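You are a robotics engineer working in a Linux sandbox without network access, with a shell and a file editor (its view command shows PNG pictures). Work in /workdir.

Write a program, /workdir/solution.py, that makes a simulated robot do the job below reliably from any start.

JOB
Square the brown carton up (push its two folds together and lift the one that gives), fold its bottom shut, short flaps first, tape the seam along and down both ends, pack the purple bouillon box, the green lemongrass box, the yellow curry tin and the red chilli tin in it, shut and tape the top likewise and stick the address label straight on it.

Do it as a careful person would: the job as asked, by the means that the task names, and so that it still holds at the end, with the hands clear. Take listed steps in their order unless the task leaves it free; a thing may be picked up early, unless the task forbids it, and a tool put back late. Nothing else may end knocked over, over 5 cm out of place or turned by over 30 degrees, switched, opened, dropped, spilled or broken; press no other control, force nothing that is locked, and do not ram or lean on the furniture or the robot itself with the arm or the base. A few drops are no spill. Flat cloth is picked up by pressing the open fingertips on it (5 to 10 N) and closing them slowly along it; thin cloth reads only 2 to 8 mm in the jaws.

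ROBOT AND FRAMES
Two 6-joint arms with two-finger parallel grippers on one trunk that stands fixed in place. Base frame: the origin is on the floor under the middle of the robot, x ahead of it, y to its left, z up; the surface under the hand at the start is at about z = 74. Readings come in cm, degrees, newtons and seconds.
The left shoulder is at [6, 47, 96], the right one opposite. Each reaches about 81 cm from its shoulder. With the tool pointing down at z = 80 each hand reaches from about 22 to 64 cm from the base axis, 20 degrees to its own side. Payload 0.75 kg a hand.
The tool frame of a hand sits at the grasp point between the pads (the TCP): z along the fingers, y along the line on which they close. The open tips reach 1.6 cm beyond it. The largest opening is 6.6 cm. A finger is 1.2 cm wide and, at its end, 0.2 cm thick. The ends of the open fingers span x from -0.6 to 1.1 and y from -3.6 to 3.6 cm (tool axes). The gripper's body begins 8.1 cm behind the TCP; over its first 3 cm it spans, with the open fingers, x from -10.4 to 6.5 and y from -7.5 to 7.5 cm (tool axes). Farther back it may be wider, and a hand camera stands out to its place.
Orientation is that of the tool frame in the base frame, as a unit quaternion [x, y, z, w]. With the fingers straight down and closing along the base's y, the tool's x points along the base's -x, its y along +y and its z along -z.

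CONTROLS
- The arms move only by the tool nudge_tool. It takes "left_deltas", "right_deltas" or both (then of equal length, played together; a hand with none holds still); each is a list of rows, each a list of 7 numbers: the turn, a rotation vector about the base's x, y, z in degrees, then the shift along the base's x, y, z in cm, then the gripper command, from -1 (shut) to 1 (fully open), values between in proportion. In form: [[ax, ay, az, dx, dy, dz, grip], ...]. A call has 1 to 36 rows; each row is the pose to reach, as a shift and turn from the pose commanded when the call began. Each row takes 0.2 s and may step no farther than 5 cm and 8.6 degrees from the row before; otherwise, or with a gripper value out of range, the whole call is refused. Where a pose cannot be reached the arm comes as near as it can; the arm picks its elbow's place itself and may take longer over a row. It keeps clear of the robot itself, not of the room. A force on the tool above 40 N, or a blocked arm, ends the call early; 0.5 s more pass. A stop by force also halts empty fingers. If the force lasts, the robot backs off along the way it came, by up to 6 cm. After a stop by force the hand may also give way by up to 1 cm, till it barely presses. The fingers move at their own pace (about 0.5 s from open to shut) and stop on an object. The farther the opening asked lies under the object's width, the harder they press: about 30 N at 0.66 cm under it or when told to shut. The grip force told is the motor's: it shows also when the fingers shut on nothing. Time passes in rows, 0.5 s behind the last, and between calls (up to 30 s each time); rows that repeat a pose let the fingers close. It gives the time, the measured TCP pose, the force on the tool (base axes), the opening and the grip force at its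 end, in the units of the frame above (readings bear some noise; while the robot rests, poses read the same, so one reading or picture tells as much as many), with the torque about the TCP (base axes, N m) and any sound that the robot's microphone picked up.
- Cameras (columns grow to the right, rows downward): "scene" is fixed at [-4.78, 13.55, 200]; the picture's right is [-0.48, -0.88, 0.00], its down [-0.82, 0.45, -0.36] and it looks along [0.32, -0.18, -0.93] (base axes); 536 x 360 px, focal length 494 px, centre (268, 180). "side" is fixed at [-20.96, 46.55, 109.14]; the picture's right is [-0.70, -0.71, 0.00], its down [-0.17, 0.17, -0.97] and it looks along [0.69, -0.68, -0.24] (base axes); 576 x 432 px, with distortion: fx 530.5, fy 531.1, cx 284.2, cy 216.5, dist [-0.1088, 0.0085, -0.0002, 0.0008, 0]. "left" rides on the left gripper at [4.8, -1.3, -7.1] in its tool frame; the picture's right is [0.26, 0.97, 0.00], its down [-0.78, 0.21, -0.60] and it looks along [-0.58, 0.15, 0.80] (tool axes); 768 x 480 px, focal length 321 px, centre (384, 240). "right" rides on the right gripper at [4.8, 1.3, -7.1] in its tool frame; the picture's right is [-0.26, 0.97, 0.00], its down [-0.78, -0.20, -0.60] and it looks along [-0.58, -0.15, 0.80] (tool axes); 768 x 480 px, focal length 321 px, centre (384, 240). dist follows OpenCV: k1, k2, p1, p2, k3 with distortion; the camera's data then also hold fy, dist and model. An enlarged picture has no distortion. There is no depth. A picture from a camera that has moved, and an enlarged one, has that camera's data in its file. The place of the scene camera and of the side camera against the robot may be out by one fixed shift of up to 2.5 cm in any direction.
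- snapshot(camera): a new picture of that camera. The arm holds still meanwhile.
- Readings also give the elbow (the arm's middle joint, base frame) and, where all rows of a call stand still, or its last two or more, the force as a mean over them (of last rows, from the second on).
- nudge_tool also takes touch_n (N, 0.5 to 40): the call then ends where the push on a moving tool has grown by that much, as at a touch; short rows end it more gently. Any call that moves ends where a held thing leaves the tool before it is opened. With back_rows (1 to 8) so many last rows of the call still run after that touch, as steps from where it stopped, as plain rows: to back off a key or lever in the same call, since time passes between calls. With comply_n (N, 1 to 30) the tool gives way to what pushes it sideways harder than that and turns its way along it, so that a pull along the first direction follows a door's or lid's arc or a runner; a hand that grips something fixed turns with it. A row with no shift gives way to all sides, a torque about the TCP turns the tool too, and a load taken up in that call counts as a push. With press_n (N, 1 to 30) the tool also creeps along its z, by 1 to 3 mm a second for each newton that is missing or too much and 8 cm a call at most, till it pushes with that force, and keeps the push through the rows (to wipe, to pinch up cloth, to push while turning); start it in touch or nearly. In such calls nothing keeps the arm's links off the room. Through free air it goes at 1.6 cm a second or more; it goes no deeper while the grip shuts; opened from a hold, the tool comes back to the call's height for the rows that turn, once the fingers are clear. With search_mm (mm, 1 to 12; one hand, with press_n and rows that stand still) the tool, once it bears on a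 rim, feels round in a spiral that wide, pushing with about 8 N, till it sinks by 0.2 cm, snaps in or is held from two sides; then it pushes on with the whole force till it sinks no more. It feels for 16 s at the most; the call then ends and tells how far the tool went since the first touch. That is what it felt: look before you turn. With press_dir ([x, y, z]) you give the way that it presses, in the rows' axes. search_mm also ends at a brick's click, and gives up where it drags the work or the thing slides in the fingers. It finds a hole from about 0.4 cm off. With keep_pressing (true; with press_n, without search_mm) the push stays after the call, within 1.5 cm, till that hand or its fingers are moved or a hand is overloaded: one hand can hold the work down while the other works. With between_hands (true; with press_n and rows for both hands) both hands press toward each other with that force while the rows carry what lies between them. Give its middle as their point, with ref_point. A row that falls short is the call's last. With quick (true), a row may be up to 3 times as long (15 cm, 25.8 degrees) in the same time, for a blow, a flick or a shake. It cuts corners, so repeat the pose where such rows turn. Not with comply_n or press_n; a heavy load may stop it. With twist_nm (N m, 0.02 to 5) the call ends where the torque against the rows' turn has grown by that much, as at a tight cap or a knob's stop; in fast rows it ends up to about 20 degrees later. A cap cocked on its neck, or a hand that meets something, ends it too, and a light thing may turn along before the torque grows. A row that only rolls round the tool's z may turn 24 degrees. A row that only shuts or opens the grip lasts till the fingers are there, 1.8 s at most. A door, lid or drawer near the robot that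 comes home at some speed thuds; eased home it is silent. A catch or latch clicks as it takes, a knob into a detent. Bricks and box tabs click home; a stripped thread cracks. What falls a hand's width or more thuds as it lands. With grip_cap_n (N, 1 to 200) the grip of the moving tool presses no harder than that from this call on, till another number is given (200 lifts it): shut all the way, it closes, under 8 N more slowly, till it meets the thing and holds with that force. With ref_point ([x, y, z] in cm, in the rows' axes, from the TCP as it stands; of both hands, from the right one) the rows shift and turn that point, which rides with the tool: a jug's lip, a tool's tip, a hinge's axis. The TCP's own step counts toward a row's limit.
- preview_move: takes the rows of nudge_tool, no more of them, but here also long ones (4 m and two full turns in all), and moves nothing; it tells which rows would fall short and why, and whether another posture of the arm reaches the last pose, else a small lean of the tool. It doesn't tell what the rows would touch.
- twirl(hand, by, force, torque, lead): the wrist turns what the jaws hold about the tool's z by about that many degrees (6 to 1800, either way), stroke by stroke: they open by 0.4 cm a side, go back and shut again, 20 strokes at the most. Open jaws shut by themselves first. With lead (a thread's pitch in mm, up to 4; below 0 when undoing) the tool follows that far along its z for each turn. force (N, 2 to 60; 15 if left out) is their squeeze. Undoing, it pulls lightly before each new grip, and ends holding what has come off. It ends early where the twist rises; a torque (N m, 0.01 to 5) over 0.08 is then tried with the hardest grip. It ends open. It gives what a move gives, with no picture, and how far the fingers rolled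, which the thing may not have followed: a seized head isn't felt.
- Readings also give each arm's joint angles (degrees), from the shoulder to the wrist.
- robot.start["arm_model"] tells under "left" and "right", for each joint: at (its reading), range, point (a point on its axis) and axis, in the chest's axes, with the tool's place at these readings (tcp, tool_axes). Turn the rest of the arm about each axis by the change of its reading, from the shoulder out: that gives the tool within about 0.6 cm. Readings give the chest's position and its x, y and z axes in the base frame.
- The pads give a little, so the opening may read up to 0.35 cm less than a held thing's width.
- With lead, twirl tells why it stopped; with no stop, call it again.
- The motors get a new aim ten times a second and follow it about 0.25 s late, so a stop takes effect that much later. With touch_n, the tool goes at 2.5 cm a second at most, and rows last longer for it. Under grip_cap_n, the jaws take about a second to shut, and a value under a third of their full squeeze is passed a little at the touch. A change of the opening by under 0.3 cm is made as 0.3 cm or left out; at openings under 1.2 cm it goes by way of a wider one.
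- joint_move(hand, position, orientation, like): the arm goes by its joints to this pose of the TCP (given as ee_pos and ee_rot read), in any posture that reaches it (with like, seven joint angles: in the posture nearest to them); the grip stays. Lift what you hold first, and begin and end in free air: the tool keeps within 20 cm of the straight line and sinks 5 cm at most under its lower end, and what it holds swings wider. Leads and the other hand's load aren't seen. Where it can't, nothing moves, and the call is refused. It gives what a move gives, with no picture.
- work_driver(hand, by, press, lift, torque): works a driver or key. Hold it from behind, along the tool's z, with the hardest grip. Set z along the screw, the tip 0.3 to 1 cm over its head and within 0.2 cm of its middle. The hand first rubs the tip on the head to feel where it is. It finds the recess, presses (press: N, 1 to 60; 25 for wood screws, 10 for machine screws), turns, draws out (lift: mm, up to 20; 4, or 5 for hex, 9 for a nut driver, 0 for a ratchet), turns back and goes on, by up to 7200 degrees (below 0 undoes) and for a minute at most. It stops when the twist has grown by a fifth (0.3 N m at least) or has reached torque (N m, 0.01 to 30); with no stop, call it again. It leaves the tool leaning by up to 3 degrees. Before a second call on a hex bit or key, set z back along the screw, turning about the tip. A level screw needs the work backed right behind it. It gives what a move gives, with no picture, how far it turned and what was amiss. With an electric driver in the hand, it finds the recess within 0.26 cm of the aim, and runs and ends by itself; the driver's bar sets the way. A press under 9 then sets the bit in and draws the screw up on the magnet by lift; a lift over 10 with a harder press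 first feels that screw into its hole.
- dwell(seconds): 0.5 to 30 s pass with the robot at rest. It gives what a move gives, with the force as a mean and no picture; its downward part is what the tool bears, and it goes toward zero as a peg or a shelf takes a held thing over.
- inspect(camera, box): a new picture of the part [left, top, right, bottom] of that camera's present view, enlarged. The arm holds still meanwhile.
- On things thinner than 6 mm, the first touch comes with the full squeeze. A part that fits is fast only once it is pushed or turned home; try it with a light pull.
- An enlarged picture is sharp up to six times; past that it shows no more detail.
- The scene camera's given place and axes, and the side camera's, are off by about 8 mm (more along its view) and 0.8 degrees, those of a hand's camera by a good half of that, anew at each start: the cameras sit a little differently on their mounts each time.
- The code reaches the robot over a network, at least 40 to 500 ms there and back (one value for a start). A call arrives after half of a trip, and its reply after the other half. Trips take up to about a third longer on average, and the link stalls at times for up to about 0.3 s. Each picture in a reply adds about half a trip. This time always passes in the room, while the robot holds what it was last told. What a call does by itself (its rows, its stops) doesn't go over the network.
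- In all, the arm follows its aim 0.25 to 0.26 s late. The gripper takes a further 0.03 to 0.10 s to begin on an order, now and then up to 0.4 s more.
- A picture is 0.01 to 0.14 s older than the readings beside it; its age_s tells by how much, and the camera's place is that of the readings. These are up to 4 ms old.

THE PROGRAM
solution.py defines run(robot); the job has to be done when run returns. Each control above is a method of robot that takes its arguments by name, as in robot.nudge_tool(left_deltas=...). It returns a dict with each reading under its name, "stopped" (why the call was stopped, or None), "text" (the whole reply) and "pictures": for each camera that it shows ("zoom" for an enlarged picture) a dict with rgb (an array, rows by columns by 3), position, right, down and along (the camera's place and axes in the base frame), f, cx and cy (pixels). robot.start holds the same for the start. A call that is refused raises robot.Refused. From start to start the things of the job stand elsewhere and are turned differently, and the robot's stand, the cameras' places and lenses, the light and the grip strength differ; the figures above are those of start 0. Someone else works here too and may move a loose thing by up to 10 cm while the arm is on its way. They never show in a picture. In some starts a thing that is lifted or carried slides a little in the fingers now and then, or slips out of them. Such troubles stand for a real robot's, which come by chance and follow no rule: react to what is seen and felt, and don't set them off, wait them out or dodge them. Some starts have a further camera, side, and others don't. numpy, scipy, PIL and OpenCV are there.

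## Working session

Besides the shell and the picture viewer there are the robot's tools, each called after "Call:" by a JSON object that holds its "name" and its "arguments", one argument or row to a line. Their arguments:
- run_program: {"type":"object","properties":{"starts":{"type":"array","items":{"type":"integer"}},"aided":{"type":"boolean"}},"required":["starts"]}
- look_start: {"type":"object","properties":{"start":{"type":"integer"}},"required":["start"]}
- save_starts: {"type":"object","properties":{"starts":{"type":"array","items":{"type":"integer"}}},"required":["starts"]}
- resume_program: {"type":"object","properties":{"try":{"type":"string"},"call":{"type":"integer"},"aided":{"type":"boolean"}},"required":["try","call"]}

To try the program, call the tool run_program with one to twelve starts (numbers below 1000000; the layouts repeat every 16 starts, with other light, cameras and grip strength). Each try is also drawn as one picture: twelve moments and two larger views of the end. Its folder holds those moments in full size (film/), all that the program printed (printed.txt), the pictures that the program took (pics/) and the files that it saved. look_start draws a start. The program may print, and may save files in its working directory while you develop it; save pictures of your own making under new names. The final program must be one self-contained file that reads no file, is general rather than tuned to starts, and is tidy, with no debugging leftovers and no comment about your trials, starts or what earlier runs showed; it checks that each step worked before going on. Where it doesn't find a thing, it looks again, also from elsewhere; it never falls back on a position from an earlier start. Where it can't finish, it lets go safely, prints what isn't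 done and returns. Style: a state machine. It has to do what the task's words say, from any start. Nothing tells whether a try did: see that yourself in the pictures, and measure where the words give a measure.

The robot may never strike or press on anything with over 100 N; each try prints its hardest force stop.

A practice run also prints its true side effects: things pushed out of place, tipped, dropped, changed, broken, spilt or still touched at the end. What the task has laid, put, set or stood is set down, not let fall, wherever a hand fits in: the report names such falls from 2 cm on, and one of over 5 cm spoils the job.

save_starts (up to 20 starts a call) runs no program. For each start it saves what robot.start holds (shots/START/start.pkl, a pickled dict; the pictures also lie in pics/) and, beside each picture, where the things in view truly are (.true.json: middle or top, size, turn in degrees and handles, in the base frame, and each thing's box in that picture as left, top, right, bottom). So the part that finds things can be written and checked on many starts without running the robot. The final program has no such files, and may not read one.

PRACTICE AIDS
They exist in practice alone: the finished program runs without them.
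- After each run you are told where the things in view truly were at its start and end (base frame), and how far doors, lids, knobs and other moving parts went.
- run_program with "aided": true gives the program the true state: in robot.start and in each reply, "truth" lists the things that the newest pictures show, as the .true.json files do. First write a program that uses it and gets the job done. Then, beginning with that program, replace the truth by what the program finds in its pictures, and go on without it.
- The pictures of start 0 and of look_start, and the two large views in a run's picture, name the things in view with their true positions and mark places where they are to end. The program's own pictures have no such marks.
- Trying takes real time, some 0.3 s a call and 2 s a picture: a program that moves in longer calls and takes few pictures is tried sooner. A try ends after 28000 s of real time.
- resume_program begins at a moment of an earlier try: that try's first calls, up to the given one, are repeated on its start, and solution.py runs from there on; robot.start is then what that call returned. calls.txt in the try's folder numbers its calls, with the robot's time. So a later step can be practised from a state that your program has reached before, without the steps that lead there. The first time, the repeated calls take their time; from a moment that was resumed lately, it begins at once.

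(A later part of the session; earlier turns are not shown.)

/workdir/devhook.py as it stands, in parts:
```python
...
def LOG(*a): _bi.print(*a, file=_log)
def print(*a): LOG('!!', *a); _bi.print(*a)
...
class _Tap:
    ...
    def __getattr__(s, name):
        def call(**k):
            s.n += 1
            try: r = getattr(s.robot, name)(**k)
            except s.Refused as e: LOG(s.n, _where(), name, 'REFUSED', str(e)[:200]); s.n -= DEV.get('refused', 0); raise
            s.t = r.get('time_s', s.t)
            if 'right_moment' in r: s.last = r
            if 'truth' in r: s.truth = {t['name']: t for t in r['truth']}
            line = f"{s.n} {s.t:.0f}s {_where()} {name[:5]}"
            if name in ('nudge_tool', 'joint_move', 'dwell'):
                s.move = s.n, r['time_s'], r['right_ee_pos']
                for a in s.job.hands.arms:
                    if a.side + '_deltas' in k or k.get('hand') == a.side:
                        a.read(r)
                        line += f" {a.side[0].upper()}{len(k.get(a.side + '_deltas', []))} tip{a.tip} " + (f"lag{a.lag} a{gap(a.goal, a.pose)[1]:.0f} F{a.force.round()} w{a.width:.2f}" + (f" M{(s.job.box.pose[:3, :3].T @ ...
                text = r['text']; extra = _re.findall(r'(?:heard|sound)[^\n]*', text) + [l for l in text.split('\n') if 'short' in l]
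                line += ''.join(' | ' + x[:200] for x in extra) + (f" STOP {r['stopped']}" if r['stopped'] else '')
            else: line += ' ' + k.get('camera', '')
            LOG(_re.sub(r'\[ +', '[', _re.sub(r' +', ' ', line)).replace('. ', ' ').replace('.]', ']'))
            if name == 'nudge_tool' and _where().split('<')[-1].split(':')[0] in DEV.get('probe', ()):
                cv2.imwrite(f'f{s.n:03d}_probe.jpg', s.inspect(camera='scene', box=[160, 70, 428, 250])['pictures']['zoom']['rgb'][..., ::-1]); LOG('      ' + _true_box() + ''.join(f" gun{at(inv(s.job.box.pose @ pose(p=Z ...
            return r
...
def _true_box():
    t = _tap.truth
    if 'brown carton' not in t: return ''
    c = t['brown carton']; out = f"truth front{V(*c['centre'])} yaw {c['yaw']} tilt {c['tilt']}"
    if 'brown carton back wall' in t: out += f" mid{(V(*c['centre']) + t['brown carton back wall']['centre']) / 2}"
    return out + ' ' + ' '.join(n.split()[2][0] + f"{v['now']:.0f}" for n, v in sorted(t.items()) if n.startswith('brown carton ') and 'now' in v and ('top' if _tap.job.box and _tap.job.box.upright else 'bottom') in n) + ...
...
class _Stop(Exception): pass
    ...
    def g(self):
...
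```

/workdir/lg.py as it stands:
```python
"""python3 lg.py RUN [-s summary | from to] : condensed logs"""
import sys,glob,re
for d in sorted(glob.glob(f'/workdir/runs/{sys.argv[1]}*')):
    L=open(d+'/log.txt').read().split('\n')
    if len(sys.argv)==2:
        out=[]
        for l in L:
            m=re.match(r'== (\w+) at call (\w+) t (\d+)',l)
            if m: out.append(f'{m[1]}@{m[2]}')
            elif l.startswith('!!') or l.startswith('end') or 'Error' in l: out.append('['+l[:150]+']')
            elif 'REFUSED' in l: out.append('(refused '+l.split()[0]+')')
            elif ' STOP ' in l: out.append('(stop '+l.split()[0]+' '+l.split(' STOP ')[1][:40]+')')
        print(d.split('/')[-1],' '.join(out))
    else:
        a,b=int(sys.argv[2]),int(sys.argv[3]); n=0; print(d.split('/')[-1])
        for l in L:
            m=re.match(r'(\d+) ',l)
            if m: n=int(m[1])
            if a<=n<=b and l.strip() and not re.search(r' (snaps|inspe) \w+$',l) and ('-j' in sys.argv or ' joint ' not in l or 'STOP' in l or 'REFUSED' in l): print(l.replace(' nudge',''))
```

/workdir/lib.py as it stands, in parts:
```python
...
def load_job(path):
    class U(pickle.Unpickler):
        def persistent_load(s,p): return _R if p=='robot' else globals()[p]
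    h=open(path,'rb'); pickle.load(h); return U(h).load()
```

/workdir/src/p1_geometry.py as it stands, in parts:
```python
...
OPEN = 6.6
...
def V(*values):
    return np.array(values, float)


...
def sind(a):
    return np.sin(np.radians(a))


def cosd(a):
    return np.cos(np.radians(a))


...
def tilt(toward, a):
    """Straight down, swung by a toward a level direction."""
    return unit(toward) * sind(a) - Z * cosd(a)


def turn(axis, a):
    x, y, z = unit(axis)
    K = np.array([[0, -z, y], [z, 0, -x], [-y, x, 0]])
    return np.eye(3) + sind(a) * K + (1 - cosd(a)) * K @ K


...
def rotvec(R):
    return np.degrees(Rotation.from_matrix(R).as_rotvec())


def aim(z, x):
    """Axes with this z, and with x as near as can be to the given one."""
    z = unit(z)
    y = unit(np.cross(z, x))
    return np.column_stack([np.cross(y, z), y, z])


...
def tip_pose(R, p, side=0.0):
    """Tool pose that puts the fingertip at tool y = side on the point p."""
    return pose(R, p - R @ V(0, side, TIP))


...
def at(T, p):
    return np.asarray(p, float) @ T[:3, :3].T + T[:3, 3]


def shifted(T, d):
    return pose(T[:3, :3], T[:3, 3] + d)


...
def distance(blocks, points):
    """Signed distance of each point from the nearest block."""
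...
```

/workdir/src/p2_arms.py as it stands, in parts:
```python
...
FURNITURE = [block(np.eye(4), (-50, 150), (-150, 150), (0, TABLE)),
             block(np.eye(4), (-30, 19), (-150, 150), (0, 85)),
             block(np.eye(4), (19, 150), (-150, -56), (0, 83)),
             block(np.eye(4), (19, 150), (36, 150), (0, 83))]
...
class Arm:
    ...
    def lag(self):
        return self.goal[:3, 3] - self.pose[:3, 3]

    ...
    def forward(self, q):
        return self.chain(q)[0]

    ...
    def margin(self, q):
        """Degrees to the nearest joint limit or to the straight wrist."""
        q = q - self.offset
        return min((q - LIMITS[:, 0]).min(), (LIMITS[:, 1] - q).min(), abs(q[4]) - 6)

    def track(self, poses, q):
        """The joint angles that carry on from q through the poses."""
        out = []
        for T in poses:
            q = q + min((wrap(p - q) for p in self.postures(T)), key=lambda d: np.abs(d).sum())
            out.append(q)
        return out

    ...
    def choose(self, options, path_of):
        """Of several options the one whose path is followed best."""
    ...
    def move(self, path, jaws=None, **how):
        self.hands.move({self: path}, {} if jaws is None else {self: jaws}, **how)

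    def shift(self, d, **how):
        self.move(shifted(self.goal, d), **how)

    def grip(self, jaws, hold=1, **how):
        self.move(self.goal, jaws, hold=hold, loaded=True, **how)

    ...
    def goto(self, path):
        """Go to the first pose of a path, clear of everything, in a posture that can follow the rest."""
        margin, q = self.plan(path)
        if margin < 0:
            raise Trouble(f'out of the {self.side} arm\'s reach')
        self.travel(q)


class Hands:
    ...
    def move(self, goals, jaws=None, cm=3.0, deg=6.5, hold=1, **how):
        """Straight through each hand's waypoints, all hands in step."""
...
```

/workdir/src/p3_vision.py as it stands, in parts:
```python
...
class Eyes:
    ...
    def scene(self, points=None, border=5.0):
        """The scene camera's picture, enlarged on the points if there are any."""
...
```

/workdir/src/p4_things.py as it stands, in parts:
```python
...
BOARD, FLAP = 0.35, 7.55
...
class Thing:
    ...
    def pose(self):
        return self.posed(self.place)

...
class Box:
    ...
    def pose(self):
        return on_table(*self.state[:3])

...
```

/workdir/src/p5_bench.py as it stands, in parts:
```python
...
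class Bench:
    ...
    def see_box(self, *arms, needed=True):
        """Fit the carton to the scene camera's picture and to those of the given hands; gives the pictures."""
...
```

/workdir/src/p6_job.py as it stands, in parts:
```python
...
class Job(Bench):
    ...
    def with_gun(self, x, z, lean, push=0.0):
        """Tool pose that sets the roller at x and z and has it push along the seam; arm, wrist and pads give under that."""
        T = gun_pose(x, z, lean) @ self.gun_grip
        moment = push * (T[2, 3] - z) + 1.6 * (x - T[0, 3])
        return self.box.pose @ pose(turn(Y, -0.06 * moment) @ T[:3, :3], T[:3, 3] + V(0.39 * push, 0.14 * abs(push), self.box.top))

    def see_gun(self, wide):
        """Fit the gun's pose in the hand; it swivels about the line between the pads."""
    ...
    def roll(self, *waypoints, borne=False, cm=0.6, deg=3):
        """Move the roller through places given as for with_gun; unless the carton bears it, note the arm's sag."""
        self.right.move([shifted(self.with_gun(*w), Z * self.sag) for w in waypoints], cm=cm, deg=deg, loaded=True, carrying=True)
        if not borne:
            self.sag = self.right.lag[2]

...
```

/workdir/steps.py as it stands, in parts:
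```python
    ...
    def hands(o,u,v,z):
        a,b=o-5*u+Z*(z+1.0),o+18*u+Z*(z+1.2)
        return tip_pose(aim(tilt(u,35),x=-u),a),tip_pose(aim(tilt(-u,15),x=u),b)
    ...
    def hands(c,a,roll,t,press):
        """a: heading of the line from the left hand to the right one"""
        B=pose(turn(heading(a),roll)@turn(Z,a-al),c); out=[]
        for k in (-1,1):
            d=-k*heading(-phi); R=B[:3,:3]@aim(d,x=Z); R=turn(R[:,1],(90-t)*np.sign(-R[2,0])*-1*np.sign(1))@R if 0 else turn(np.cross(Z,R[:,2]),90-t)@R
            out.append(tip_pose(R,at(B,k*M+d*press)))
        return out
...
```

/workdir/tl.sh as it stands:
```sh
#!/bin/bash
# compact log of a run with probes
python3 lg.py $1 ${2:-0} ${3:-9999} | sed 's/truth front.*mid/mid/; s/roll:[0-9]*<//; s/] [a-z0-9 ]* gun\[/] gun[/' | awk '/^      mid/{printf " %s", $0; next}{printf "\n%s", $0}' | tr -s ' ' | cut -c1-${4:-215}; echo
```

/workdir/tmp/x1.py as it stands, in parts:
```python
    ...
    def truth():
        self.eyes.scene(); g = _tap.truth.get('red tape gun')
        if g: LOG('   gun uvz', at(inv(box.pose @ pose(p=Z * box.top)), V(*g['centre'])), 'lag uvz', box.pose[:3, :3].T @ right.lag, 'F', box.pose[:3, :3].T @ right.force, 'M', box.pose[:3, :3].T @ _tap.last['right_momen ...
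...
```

View /workdir/tmp/m.png

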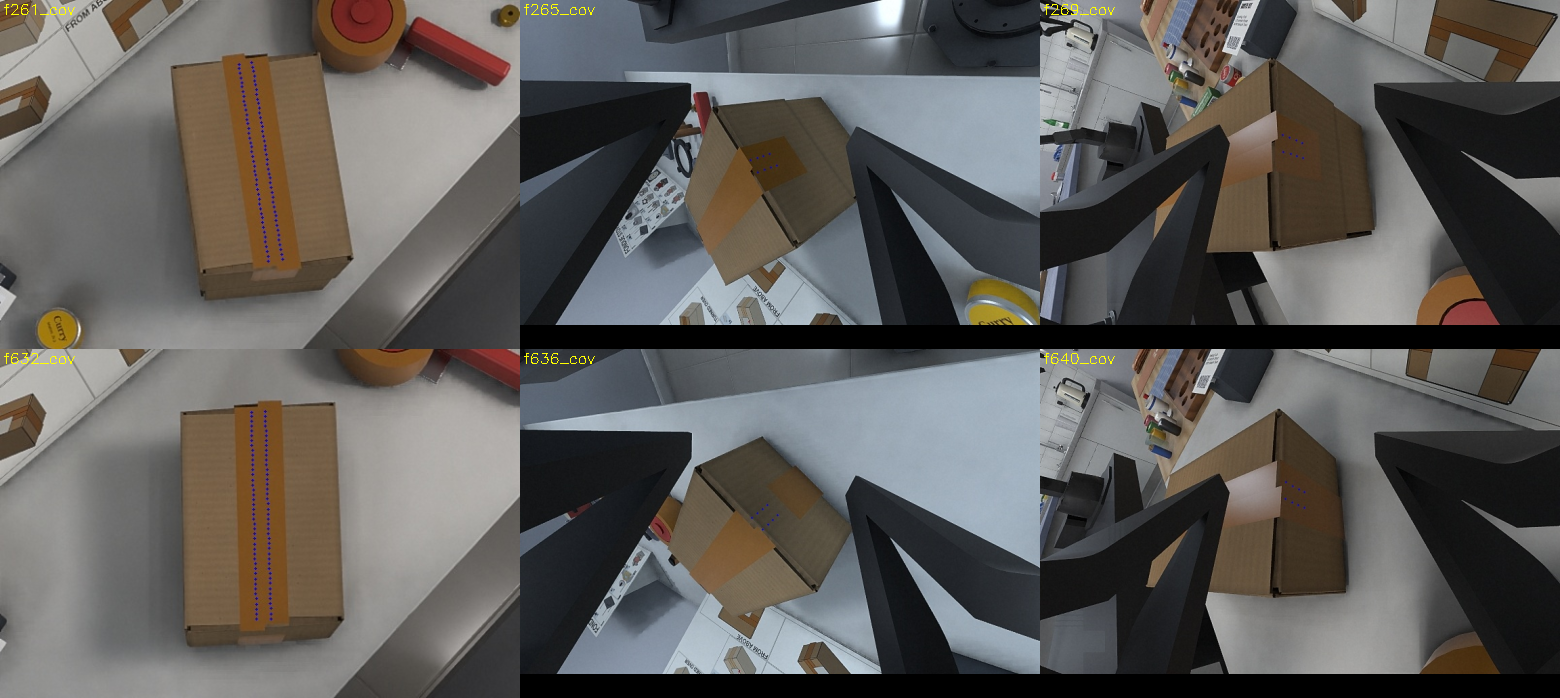

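```bash
cd /workdir && cat > tmp/k1.py <<'EOF'
import sys; sys.path.insert(0,'/workdir')
from lib import *
import glob
for run,call in (('093_start36','tape'),):
    fs=sorted(glob.glob(f'/workdir/runs/{run}/job_*_tape.pkl'),key=lambda p:float(p.split('job_')[1].split('_')[0]))
    fs=[f for f in fs if 'check' not in f]
    for f in fs[:2]:
        job=load_job(f); r=job.right
        G=job.gun_grip; print(f.split('/')[-1], job.box.state[:3].round(1), job.box.top, 'alpha', np.degrees(np.arccos(G[0,2])).round(), G[:3,3].round(1))
        end=12.55
        for yaw in (-40,-46,-53):
          job.box.state[2]=yaw
          for alpha in (45,32):
            job.gun_grip=pose(aim(V(cosd(alpha),0,-sind(alpha)),X),G[:3,3])
            out=[]
            for x,z,lean,push in ((end+2.5,-4,-45,0),(end+2.5,-4,-55,0),(end,-4.7,-55,-11),(end+2.5,-4,-65,0),(end,2.5,-15,0),(10,2.2,5,0),(-10,1.8,8,0),(-end-1,-1,58,0),(-end,-4.7,58,10),(-end-1,-2.4,66,0),(-end,-4.7,66,10),(-end-1,-2.4,74,0),(-end,-4.7,74,10)):
                T=job.with_gun(x,z,lean,push); q=r.track([T],r.q)[0]
                pts=at(T,r.shapes[2])
                out.append(f'{lean}{"p" if push else ""}:{r.margin(q):.0f}/{distance(FURNITURE,pts).min():.1f}')
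            print(yaw,alpha,' '.join(out))
EOF
python3 tmp/k1.py
```

```text
job_424.5_tape.pkl [ 40.4 -16.1 -39.9] 18.05 alpha 68.0 [-6.  -2.7 -0.3]
-40 45 -45:12/17.4 -55:-10/12.9 -55p:19/15.2 -65:-10/8.6 -15:42/35.8 5:46/36.7 8:43/29.6 58:21/14.2 58p:25/9.6 66:18/9.5 66p:21/6.6 74:14/6.2 74p:17/3.4
-40 32 -45:-10/18.4 -55:-10/13.9 -55p:-10/15.8 -65:-10/9.2 -15:21/37.4 5:47/38.5 8:56/30.3 58:32/15.0 58p:13/10.3 66:5/10.2 66p:9/7.0 74:2/6.6 74p:6/3.7
-46 45 -45:29/16.2 -55:19/11.9 -55p:27/13.6 -65:9/7.3 -15:51/35.1 5:43/36.0 8:46/29.7 58:16/14.2 58p:21/9.6 66:13/9.5 66p:17/6.6 74:10/6.2 74p:13/3.4
-46 32 -45:6/17.2 -55:-10/12.6 -55p:18/14.2 -65:-10/8.0 -15:33/36.7 5:51/37.8 8:52/30.7 58:23/15.0 58p:8/10.3 66:17/10.2 66p:4/7.0 74:8/6.6 74p:1/3.7
-53 45 -45:39/15.4 -55:31/11.0 -55p:36/12.3 -65:22/6.6 -15:55/34.5 5:42/35.1 8:50/29.8 58:10/14.2 58p:15/9.6 66:7/9.5 66p:11/6.6 74:4/6.2 74p:9/3.4
-53 32 -45:32/16.4 -55:22/11.7 -55p:28/12.8 -65:12/7.0 -15:44/36.0 5:54/37.0 8:47/31.2 58:-10/15.0 58p:17/10.3 66:-10/10.2 66p:7/7.0 74:-10/6.6 74p:-10/3.7
job_1141.5_tape.pkl [ 41.7 -14.8 -46.3] 10.7 alpha 58.0 [-6.4 -2.6 -0.6]
-40 45 -45:9/12.1 -55:-10/8.3 -55p:8/10.8 -65:-10/6.4 -15:50/30.5 5:34/32.0 8:31/23.3 58:26/7.2 58p:28/2.5 66:21/2.4 66p:23/-0.5 74:16/-1.0 74p:19/-3.7
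-40 32 -45:-10/13.3 -55:-10/9.0 -55p:-10/11.5 -65:-10/6.5 -15:33/30.5 5:51/31.8 8:50/25.1 58:28/8.0 58p:17/3.2 66:9/3.1 66p:12/-0.1 74:4/-0.6 74p:8/-3.5
-46 45 -45:21/10.6 -55:10/6.2 -55p:17/10.8 -65:-7/3.9 -15:51/29.6 5:31/31.6 8:34/23.4 58:21/7.2 58p:23/2.5 66:16/2.4 66p:19/-0.5 74:10/-1.0 74p:12/-3.7
-46 32 -45:5/11.7 -55:-10/7.0 -55p:7/11.0 -65:-10/3.6 -15:43/30.5 5:50/31.8 8:52/25.4 58:18/8.0 58p:11/3.2 66:7/3.1 66p:7/-0.1 74:-10/-0.6 74p:2/-3.5
-53 45 -45:31/9.4 -55:21/4.8 -55p:25/9.0 -65:11/1.1 -15:44/28.7 5:29/30.6 8:39/23.5 58:13/7.2 58p:18/2.5 66:4/2.4 66p:10/-0.5 74:-10/-1.0 74p:1/-3.4
-53 32 -45:24/10.2 -55:13/5.6 -55p:19/8.8 -65:-1/0.8 -15:54/30.2 5:48/31.8 8:56/25.5 58:-10/8.0 58p:5/3.2 66:-10/3.1 66p:-10/-0.1 74:-10/-0.6 74p:-12/-3.2
```

```bash
cd /workdir && for s in 32 34 36 38 39; do echo "== $s"; grep -E "tape:(168[3-7]|169[4-9]|170[0-5])|== tape" runs/093_start$s/log.txt | awk '/== tape/{printf "\n%s: ", $5; next} {h=""; if (match($0,/heard: .*/)) h=substr($0,RSTART+7); gsub(/rip/,"r",h); gsub(/snap/,"S",h); gsub(/[, ]/,"",h); match($0,/tape:[0-9]+/); printf "%s%s ", substr($0,RSTART+7,2), h}'; echo; grep "fit .* tape share" runs/093_start$s/log.txt | awk 'NR%2==1' | sed 's/.*x\[//; s/\].*//' | awk '{printf "alpha %.0f  ", 45+$5}'; echo; done; cat runs/093_start32/printed.txt | head; ls runs/093_start32 | grep -v "^f[0-9]\|^box\|^job"
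```

```text
== 32

279: 83 84 84r 85r 86r 87rr 94rrrr 95 96r 97 97r 98 00rS 05 
678: 83 84 84r 85r 86r 87rr 94rrr 95 96 97 97r 97 97 98r 00SrS 05 
alpha 37  alpha 40  
== 34

215: 83 84 84r 84 85 86 87S 94rrr 95 96r 97 97r 97 97 98r 00S 05 
286: 83 84 84r 84 84 85 86 87S 94r 95 96 97 97 97 97 98 00S 05 
alpha 61  alpha 60  
== 36

223: 83 84 84r 84 84 85r 86r 87rrrr 94rrr 95 96r 97 97r 97 97 98r 00S 05 
594: 83 84 84r 84Sr 84 85Sr 86r 87rrr 94rrr 95 96 97 97 97 97 98 00S 05 
666: 83 84 84r 84 84Sr 85Sr 86r 87rrr 94rrr 95 96 97 97 97 97 98 00S 05 
738: 83 84 84r 84 84 85r 86r 87rrr 94rrr 95 96 97 97 97 97 98 00S 05 
810: 83 84 84r 84 84Sr 85Sr 86r 87rrr 94rrr 95 96 97 97 97 97 98 00S 05 
882: 83 84 84r 84 85r 86r 87rrr 94rrr 95 96 97 97 97 97 98 00S 05 
alpha 68  alpha 58  alpha 55  alpha 54  alpha 54  alpha 44  
== 38

210: 83 84 84r 85r 86r 87rrr 94rrr 95 96r 97 97r 97 97 98r 00S 05 
605: 83 84 84r 85r 86r 87 94 95 96 97 97 97 98 00 00 00 00 04 
663: 83 84 84rSr 85Sr 86r 87rrr 
704: 83 84 84rSr 85Sr 86r 87rr 
745: 83 84 84rSr 85Sr 86r 87rrr 
786: 83 84 84rSr 85Sr 86 87Srrrr 
alpha 46  alpha 42  alpha 40  alpha 36  alpha 40  alpha 38  
== 39

418: 83 84 84r 85r 86r 87r 94Srrr 95r 96rr 97 97r 97 97 98r 00r 00 00 00r 04 
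478: 83 84 84r 85r 86r 87rr 94rrr 95 96r 97 97r 98r 00 00 00S 05 
880: 83 84 84r 85r 86r 87rrr 94rrr 95 96 97 97r 97 97 98r 00S 05 
alpha 33  alpha 34  alpha 34  
make_room: stopped in row 4 (left hand): the force on the tool passed its limit at 40 N (the readings are from after the stop); the commanded pose is now the measured one
pack: the arm found no way
The carton is packed, taped and labelled.
calls.txt
film
film.png
log.txt
pics
printed.txt
solution.py
```

```bash
cd /workdir && ls runs/093_start36/film runs/093_start36/pics | head -40; grep -n "Trouble\|!!" runs/093_start36/log.txt | head; ./tl.sh 093_start36 882 910 200 | grep -v "fit "
```

```text
runs/093_start36/film:
00_0s.png
01_69s.png
02_163s.png
03_304s.png
04_555s.png
05_722s.png
06_944s.png
07_1235s.png
08_1412s.png
09_1581s.png
10_1790s.png
11_1944s.png

runs/093_start36/pics:
000_left.json
000_left.png
000_right.json
000_right.png
000_scene.json
000_scene.png
000_side.json
000_side.png
005_scene.json
005_scene.png
006_zoom.json
006_zoom.png
011_left.json
011_left.png
015_left.json
015_left.png
019_left.json
019_left.png
022_left.json
022_left.png
026_left.json
026_left.png
030_left.json
030_left.png
034_left.json
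875:!! check_tape: the tape does not cover the seam and both ends
975:!! check_tape: the tape does not cover the seam and both ends
1075:!! check_tape: the tape does not cover the seam and both ends
1175:!! check_tape: the tape does not cover the seam and both ends
1273:!! check_tape: the tape does not cover the seam and both ends
1276:!! Not done: tape its top, stick the label on.

093_start36
882 1819s fetch_gun:1635 R4 tip[60.2 -29 105.7] lag[0 0.1 0.7] a1 F[-8 -2 -5] w2.16
== tape at call 882 t 1819 cpu 50
885 1822s tape:1682 L3 tip[38.8 -12 84.8] lag[-0.6 1.2 -4.2] a4 F[-2 4 22] w6.55
886 1825s tape:1683 R10 tip[63.7 -32.6 96.1] lag[0 0.4 0.9] a1 F[-13 1 -5] w2.16 M[-2 -28 -8]
887 1827s tape:1684 R3 tip[62.5 -31.4 95.4] lag[0.1 0.2 1.2] a1 F[16 -0 -6] w2.16 M[-12 -5 12]
888 1829s tape:1684 R7 tip[61.3 -30.3 95.9] lag[-1.1 3.1 1 ] a5 F[19 -5 -6] w2.35 M[-8 -131 16] | heard: rip
 felt 7.521348316733234 push 8.5 lag [-2.9 1.5 1. ]
889 1831s tape:1684 R2 tip[61.3 -30.3 95.9] lag[-1.2 3.4 0.8] a6 F[9 -5 -1] w2.37 M[-5 -162 -7]
 felt 9.319556655283622 push 9.5 lag [-3.3 1.6 0.8]
890 1833s tape:1685 R6 tip[61.3 -30.1 98.3] lag[-1.3 3.3 0.9] a6 F[7 -4 -10] w2.37 M[21 -147 -16] | heard: rip
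891 1840s tape:1686 R30 tip[51.9 -21.2 106.7] lag[0.1 0.2 0.6] a1 F[10 4 -2] w2.16 M[-3 25 5] | heard: rip
892 1845s tape:1687 R22 tip[45.7 -15.3 105.6] lag[-0.3 0.5 -1.4] a2 F[7 4 7] w2.16 M[-5 7 3] | heard: rip, rip, rip
893 1849s tape:1690 L13 tip[39.6 -3.4 91.7] lag[-0.2 -0.2 -0.2] a1 F[4 -10 -2] w6.55
896 1857s tape:1693 L12 tip[44.7 -6.8 81.5] lag[-0.2 0.6 -2.6] a3 F[-12 15 18] w6.60
897 1863s tape:1694 R27 tip[36.5 -6.6 106.8] lag[0 0.1 0.2] a1 F[1 1 -8] w2.16 M[13 22 3] | heard: rip, rip, rip
898 1867s tape:1695 R14 tip[23.1 6 96.2] lag[0.1 0.2 1 ] a2 F[1 -3 -2] w2.16 M[-6 51 -2]
899 1870s tape:1696 R11 tip[23.1 6.2 96.4] lag[0.2 -0.1 0.8] a2 F[1 -11 -4] w2.23 M[12 41 16]
900 1872s tape:1697 R3 tip[23 6 94.9] lag[0.2 0.1 0.9] a2 F[-1 1 -1] w2.23 M[7 27 -16]
901 1874s tape:1697 R7 tip[24.6 4.9 95 ] lag[2.6 -0.8 0.7] a5 F[-6 17 -7] w2.30 M[-3 106 -25]
 felt 5.9779775068330165 push 8.5 lag [2.5 1.2 0.7]
902 1876s tape:1697 R2 tip[24.9 4.9 95.2] lag[2.7 -1 0.4] a5 F[-6 8 -0] w2.35 M[-2 111 -17]
 felt 6.282798454641343 push 9.5 lag [2.6 1.1 0.4]
903 1877s tape:1697 R2 tip[25 5 94.9] lag[2.9 -1.2 0.4] a5 F[-6 6 1] w2.37 M[2 104 -17]
 felt 5.856609526982223 push 10.5 lag [3. 1.1 0.4]
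904 1879s tape:1698 R5 tip[25.2 4.9 92.5] lag[3.1 -1.3 0.4] a5 F[-6 4 1] w2.42 M[-1 106 -19]
905 1882s tape:1700 R10 tip[29.3 1.3 96.5] lag[0.2 -0 0.6] a2 F[1 12 -6] w2.44 M[19 14 -12] | heard: snap
906 1885s tape:1705 R8 tip[24.9 4.4 102.9] lag[0.2 -0 0.9] a2 F[1 -11 -6] w2.30 M[2 45 11]
907 1887s tape:1706 L6 tip[48.3 -2.2 88.8] lag[-0.2 -0.2 0.3] a0 F[0 -0 -3] w6.55
== return_gun at call 907 t 1887 cpu 50
910 1900s lay_gun:1719<return_gun:1730 R36 tip[47.1 -43.1 112.6] lag[-0.1 0 0.2] a0 F[14 1 4] w2.16
```

View /workdir/runs/093_start36/f636_cov.jpg

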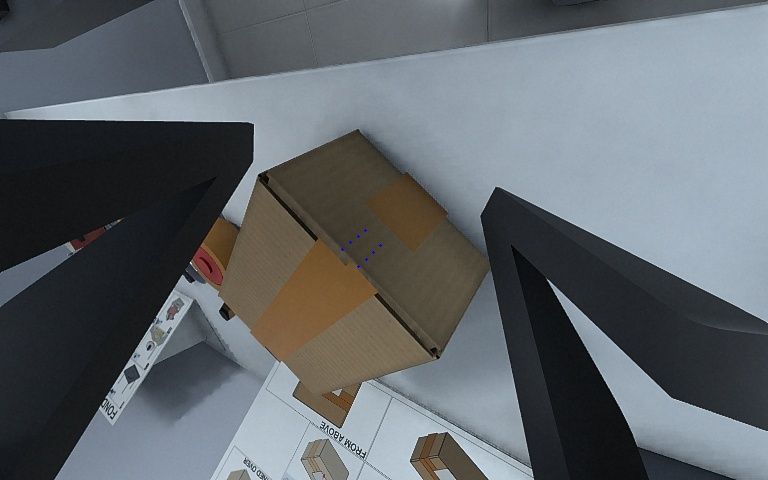

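```bash
cd /workdir && ls tmp | head -80 | tr '\n' ' '; cat tmp/x1.py | head -40; cat build.py
```

```text
def experiment(self):
    left, right = self.hands.arms; box = self.box; v = box.pose[:3, 1]
    def go(*ws, **how):
        right.move([shifted(self.with_gun(x, z, l), v * y + Z) for x, y, z, l in ws], loaded=True, carrying=True, **how)
    def truth():
        self.eyes.scene(); g = _tap.truth.get('red tape gun')
        if g: LOG('   gun uvz', at(inv(box.pose @ pose(p=Z * box.top)), V(*g['centre'])), 'lag uvz', box.pose[:3, :3].T @ right.lag, 'F', box.pose[:3, :3].T @ right.force, 'M', box.pose[:3, :3].T @ _tap.last['right_moment'] * 100, right.width)
    for k, (y, lean, over) in enumerate(((0.5, -14, 5.5), (0.8, -17, 7), (1, -20, 8.5), (1, -24, 10.5))):
        LOG('stroke', y, lean, over)
        go((14.5, 0, -6, -8), cm=2, deg=4); go((13.5, 0, -6, -8), cm=1); truth()
        go((12.55 - over, y, -6, lean), cm=1); truth()
        go((12.55 - over, y, -3, lean), cm=0.6); truth()
        go((15, 0, -3, -8), (15, 0, 3, 0), cm=2, deg=4)
        cv2.imwrite(f'x_wall{k}.jpg', self.eyes.hand(left).rgb[..., ::-1])
"""python3 build.py [final | key=value ...]"""
import sys,glob,re
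src=''.join(open(f).read() for f in sorted(glob.glob('/workdir/src/p*.py')))
if sys.argv[1:]!=['final']:
    DEV={}
    for a in sys.argv[1:]:
        k,v=a.split('=',1)
        try: DEV[k]=eval(v) if k!='fix' else v
        except (NameError,SyntaxError): DEV[k]=v
    job=src[src.index('class Job(Bench)'):]
    states=sorted(n for n in set(re.findall(r"'(\w+)'",job)) if f'    def {n}(self):' in job)
    extra=open(f'/workdir/tmp/{DEV["x"]}.py').read()+'\nJob.experiment=experiment\n' if 'x' in DEV else ''
    if extra: states.append('experiment'); DEV['then']='experiment'
    src+='\n'+extra+f'\n\nDEV = {DEV!r}\nDEV_STATES = {states!r}\n'+open('/workdir/devhook.py').read()
    print(DEV,len(states),'states')
compile(src,'solution.py','exec'); open('/workdir/solution.py','w').write(src)
import runpy,os; os.chdir('/workdir/tmp'); runpy.run_path('/workdir/solution.py')
```

View /workdir/start0/pics/000_scene.png

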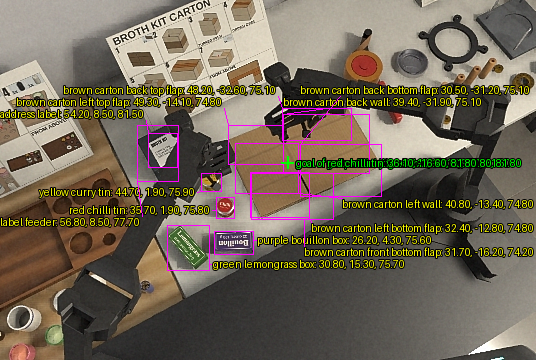

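```bash
cd /workdir
cat > tmp/x2.py <<'EOF'
def experiment(self):
    left, right = self.hands.arms; box = self.box
    alpha = lambda: np.degrees(np.arccos(self.gun_grip[0, 2]))
    cv2.imwrite('x_poster.png', _tap.inspect(camera='scene', box=[90, 0, 300, 130])['pictures']['zoom']['rgb'][..., ::-1])
    end = 11 + BOARD + 1.2
    def swivel(goal):
        miss = alpha() - goal
        right.grip(0, grip_cap_n=6)
        LOG('   grip', _tap.last['right_grip_force'])
        right.move(right.goal @ pose(turn(Y, miss + 10 * np.sign(miss))), deg=3, loaded=True, carrying=True)
        right.grip(0, grip_cap_n=200)
        LOG('   grip', _tap.last['right_grip_force'])
        self.gun_grip = self.gun_grip @ pose(turn(Y, miss))
        for wide in (True, False):
            right.move(self.with_gun(18, 2.5, -5), cm=2.5, deg=4, hold=3, loaded=True, carrying=True)
            self.see_gun(wide); LOG('   alpha', alpha(), self.gun_grip[:3, 3])
        self.sag = right.lag[2]
    def ramp(x, z, lean, pushes):
        way = -np.sign(x)
        self.roll((x - way, z, lean), cm=1)
        for p in pushes:
            self.roll((x, z, lean, way * p), cm=0.8)
            LOG(f'      lean {lean} push {p} lag', box.pose[:3, :3].T @ right.lag)
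        self.eyes.scene(box.points); g = _tap.truth.get('red tape gun')
        if g: LOG('      centre-tcp', box.pose[:3, :3].T @ (V(*g['centre']) - right.pose[:3, 3]), _true_box())
        self.roll((x - way, z, lean), cm=1)
    swivel(37)
    keep = self.gun_grip; self.gun_grip = pose(aim(V(cosd(37), 0, -sind(37)), X), keep[:3, 3])
    for lean in (58, 64, 70, 76, 82):
        rows = []
        for w in ((0, 12, 20), (-end - 1, 2, lean), (-end - 1, -2.4 - 7.35, lean), (-end, -2.4 - 7.35, lean, 10), (-end, -4.7 - 7.35, lean, 10)):
            T = right.forward(right.track([self.with_gun(*w)], right.q)[0] - right.offset); C = right.command
            rows.append(np.r_[rotvec(T[:3, :3] @ C[:3, :3].T), T[:3, 3] - C[:3, 3], -1].tolist())
        LOG('   preview', lean, _tap.robot.preview_move(right_deltas=rows)['text'][:420].replace('\n', ' '))
    self.gun_grip = keep
    left.shift(-Z * 1.2, cm=1, loaded=True)
    self.roll((end + 2.5, -3, -30), cm=1.5)
    ramp(end, -4.7, -40, (4, 5, 6, 7, 8, 9, 10, 11, 12))
    self.roll((end + 1, 2.5, -15), (10, 2.5, 5), deg=4)
    self.see_box(left, needed=False)
    top = box.pose @ pose(p=Z * box.top)
    self.roll((10, 0.6, 5), borne=True)
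    for z in (0.2, -0.2, -0.6, -1.0, -1.6):
        self.roll((10, z, 5), borne=True)
    self.roll((1, -1.6, 5), borne=True)
    brace = lambda camera, y, z: top @ tip_pose(aim(tilt(V(0.45, -1, 0), 52), camera * V(1, 0.45, 0)), V(-4, y, z), camera * OPEN / 2)
    way = lambda camera: [brace(camera, 11, 7), brace(camera, 8, 2.5), brace(camera, 5.3, 1.2), brace(camera, 5.8, -3.3)]
    left.move([shifted(left.goal, Z * 8), shifted(left.goal, top[:3, :3] @ V(-4, 6, 11))], OPEN, cm=1.5, loaded=True)
    camera = left.choose((1, -1), way)
    left.goto(way(camera))
    left.move(way(camera)[1:], cm=1.2, loaded=True)
    self.see_box(left, needed=False)
    self.roll((-10.2, -1.6, 8), (-10.2, 1.8, 8), borne=True)
    self.roll((-end - 0.5, 1.8, 58), (-end - 1, -0.8, 58), cm=2, deg=5)
    ramp(-end, -2, 58, (4, 5, 6, 7, 8, 9, 10, 11, 12, 13))
    ramp(-end, -4, 66, (4, 5, 6, 7, 8, 9, 10, 11, 12, 13))
    ramp(-end, -2, 74, (4, 5, 6, 7, 8, 9, 10, 11, 12, 13))
EOF
sed -i "s/if 'tape' in _where() and a.side == 'right'/if ('tape' in _where() or 'exper' in _where()) and a.side == 'right'/" devhook.py
python3 build.py src=093_start36 call=223 state=tape x=x2 troubles=0
```

```text
{'src': '093_start36', 'call': 223, 'state': 'tape', 'x': 'x2', 'troubles': 0, 'then': 'experiment'} 19 states
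```

Call:
{"name": "resume_program", "arguments": {
  "try": "093_start36",
  "call": 223,
  "aided": true
}}

```text
start 36: the program ran to its end; ended at 454 s after 22 calls; force stops 1, the hardest at 40 N; side effects: kit carton back bottom is still touched; kit carton front bottom is still touched; kit gun is still touched; picture: runs/094_start36/film.png
truly, at the start (base frame, cm): brown carton middle [38.2, -7.2, 74.2], turned -80.0 degrees; purple bouillon box middle [37.1, 15.9, 75.6], turned -93.0 degrees; brown carton inside top [33.8, -8.0, 81.8], turned -80.0 degrees; green lemongrass box middle [35.2, 26.6, 75.7], turned -9.0 degrees; yellow curry tin middle [47.3, 11.6, 75.9], turned 154.0 degrees; red chilli tin middle [47.1, 21.9, 75.8], turned 43.0 degrees; address label middle [57.5, 16.6, 81.5], turned -80.0 degrees; blue toothpick holder middle [31.2, 38.5, 76.9], turned -90.0 degrees; black pepper shaker middle [38.4, 41.5, 76.8], turned -90.0 degrees; label feeder middle [60.1, 17.0, 77.7], turned -80.0 degrees; brown carton left bottom flap middle [29.2, -5.3, 74.8], turned to 0.0 degrees (shut 90.0, open 0.0); brown carton front bottom flap middle [29.4, -8.8, 74.2], turned to 0.0 degrees (shut 90.0, open 0.0); brown carton left wall middle [37.5, -3.8, 74.8], turned to 2.0 degrees (shut 90.0, open 0.0); small sherry glass middle [31.2, 45.5, 76.8], turned -90.0 degrees; brown carton left top flap middle [45.9, -2.3, 74.8], turned to 0.0 degrees (shut 90.0, open 0.0); white salt shaker middle [38.4, 49.0, 76.8], turned -90.0 degrees
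truly, at the end (base frame, cm): brown carton middle [35.6, -21.4, 86.6], turned -40.0 degrees; purple bouillon box middle [37.1, 15.9, 75.6], turned -93.0 degrees; brown carton inside top [40.5, -15.5, 91.1], turned -40.0 degrees; green lemongrass box middle [35.2, 26.6, 75.7], turned -9.0 degrees; yellow curry tin middle [47.3, 11.6, 75.9], turned 154.0 degrees; red chilli tin middle [47.1, 21.9, 75.8], turned 43.0 degrees; address label middle [57.5, 16.6, 81.5], turned -80.0 degrees; brown carton left bottom flap middle [35.0, -11.1, 91.1], turned to 92.9 degrees (shut 90.0, open 0.0); brown carton front bottom flap middle [38.0, -18.5, 91.9], turned to 87.5 degrees (shut 90.0, open 0.0); brown carton back bottom flap middle [43.5, -13.0, 91.8], turned to 88.2 degrees (shut 90.0, open 0.0); red tape gun middle [60.1, -32.9, 90.8], turned 144.0 degrees; brown carton left wall middle [32.2, -8.5, 86.6], turned to 87.4 degrees (shut 90.0, open 0.0); brown carton back wall middle [46.0, -10.1, 86.6], turned to 92.6 degrees (shut 90.0, open 0.0); brown carton right bottom flap middle [46.5, -20.4, 91.0], turned to 95.4 degrees (shut 90.0, open 0.0); brown carton left top flap middle [32.2, -8.5, 78.1], turned to -0.0 degrees (shut 90.0, open 0.0); brown carton right wall middle [49.3, -22.9, 86.6], turned to 87.4 degrees (shut 90.0, open 0.0)
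truly, parts that move: brown carton left bottom flap turns from 90 (shut) to 0 (open) degrees: 0 at the start, 0 to 156.1 on the way, 92.9 at the end; brown carton front bottom flap turns from 90 (shut) to 0 (open) degrees: 0 at the start, -1.7 to 90.4 on the way, 87.5 at the end; brown carton left wall turns from 90 (shut) to 0 (open) degrees: 2 at the start, 2 to 135 on the way, 87.4 at the end; brown carton left top flap turns from 90 (shut) to 0 (open) degrees: 0 at the start, 0 to 0 on the way, -0 at the end; brown carton back bottom flap turns from 90 (shut) to 0 (open) degrees: 0 at the start, -26.3 to 90.5 on the way, 88.2 at the end; brown carton front top flap turns from 90 (shut) to 0 (open) degrees: 0 at the start, 0 to 9.8 on the way, 4.7 at the end; brown carton back wall turns from 90 (shut) to 0 (open) degrees: 178 at the start, 45 to 178 on the way, 92.6 at the end; brown carton back top flap turns from 90 (shut) to 0 (open) degrees: 0 at the start, -0.7 to 1.7 on the way, 1.5 at the end
experiment stopped in row 4 (right hand): the force on the tool passed its limit at 40 N (the readings are from after the stop); the commanded pose is now the measured one
```

```bash
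cd /workdir && cut -c1-520 runs/094_start36/log.txt
```

```text
resumed /workdir/runs/093_start36/job_424.5_tape.pkl [ 0. -0.  0.]
== experiment at call 223 t 0 cpu 1
224 0s experiment:1948 inspe scene
225 427s swivel:1952<experiment:1971 nudge R2 tip[58.5 -28.8 112.4] lag[0 -0.1 1.3] a2 F[7 1 -4] w2.19 M[16 3 -12]
   grip 7.2
226 431s swivel:1954<experiment:1971 nudge R15 tip[58.1 -29.4 112.2] lag[-0.1 -0 0.7] a1 F[-16 -2 -13] w2.19 M[24 4 4]
227 432s swivel:1955<experiment:1971 nudge R2 tip[58.1 -29.4 112.2] lag[-0.2 -0 0.7] a1 F[-14 -2 -12] w2.16 M[30 4 1]
   grip 32.5
228 435s swivel:1959<experiment:1971 nudge R6 tip[58.2 -29.4 111.6] lag[-0.2 0 1.5] a2 F[18 4 2] w2.16 M[-18 9 2]
229 435s see_gun:1649<experiment:1971 snaps left
230 435s see_gun:1649<experiment:1971 inspe scene
    fit 230_001 tape share 0.52 n 107 x[0.8 0. 0.1 0.1 -0.8 -0.1] sd 0.14 roll [58.9 -32.5 102.3] roller [53.4 -28.2 92.6] | gun [58.4, -31.5, 106.2] 152.0 t89
   alpha 36.18967242213265 [-6.6 -2.6 -0.8]
231 438s swivel:1959<experiment:1971 nudge R4 tip[58.5 -29 112.8] lag[-0 -0 0.9] a1 F[-14 -1 -10] w2.16 M[24 7 -2]
232 438s see_gun:1649<experiment:1971 snaps left
233 438s see_gun:1649<experiment:1971 inspe scene
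    fit 233_002 tape share 0.52 n 106 x[0. 0. -0.1 0.1 -0.3 -0.2] sd 0.14 roll [59.2 -32.1 103.6] roller [53.8 -27.7 93.8] | gun [58.8, -31.0, 107.4] 152.0 t89
   alpha 35.93363774230887 [-6.5 -2.6 -0.9]
   preview 58 right hand would fall short: row 2, 3, 4, 5 (row 2: the arm would meet the other arm; short by 8.3 cm and 11.0 degrees; another posture of the arm reaches the last pose)
   preview 64 right hand would fall short: row 2, 3, 4, 5 (row 2: the arm would meet the other arm; short by 11.0 cm and 15.0 degrees; another posture of the arm reaches the last pose)
   preview 70 right hand would fall short: row 2, 3, 4, 5 (row 2: the arm would meet the other arm; short by 13.6 cm and 20.0 degrees; no clear posture reaches the last pose from here; it does with the tool turned by [-1.0, 12.0, -8.0] degrees about the base axes)
   preview 76 right hand would fall short: row 2, 3, 4, 5 (row 2: the arm would meet the other arm; short by 15.8 cm and 24.0 degrees; no clear posture reaches the last pose from here; it does with the tool turned by [1.0, 30.0, 4.0] degrees about the base axes)
   preview 82 right hand would fall short: row 2, 3, 4, 5 (row 2: the arm would meet the other arm; short by 18.1 cm and 30.0 degrees; no clear posture reaches the last pose from here)
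234 444s experiment:1980 nudge L3 tip[37 -13.6 92.2] lag[-0.6 1 -4.6] a5 F[-2 4 22] w4.51
235 447s roll:1660<experiment:1981 nudge R10 tip[62.2 -32 104.4] lag[-0 0 1.1] a1 F[-17 0 -9] w2.16 M[5 -25 -10]
236 450s roll:1660<experiment:1982 nudge R6 tip[63 -32.8 100.6] lag[-0.1 0.1 1.1] a1 F[-9 1 -4] w2.16 M[-9 -18 6]
237 451s roll:1660<experiment:1982 nudge R5 tip[62.8 -33 95.8] lag[-1.5 2.4 5.9] a3 F[-12 1 -6] w2.16 M[19 -26 -8] STOP stopped in row 4 (right hand): the force on the tool passed its limit at 40 N (the readings are from after the stop); the commanded pose is now the measured one
    experiment:1982 ramp:1966 roll:1660 move:327 move:440 play:423
238 451s inspe scene
239 451s snaps left
240 451s snaps right
      truth front[ 35.6 -21.4  86.6] yaw -40.0 tilt 90 mid[ 40.8 -15.8  86.6] b88 f88 l93 r95 sq87
!! experiment stopped in row 4 (right hand): the force on the tool passed its limit at 40 N (the readings are from after the stop); the commanded pose is now the measured one
stopped
end t 451 cpu 1
```

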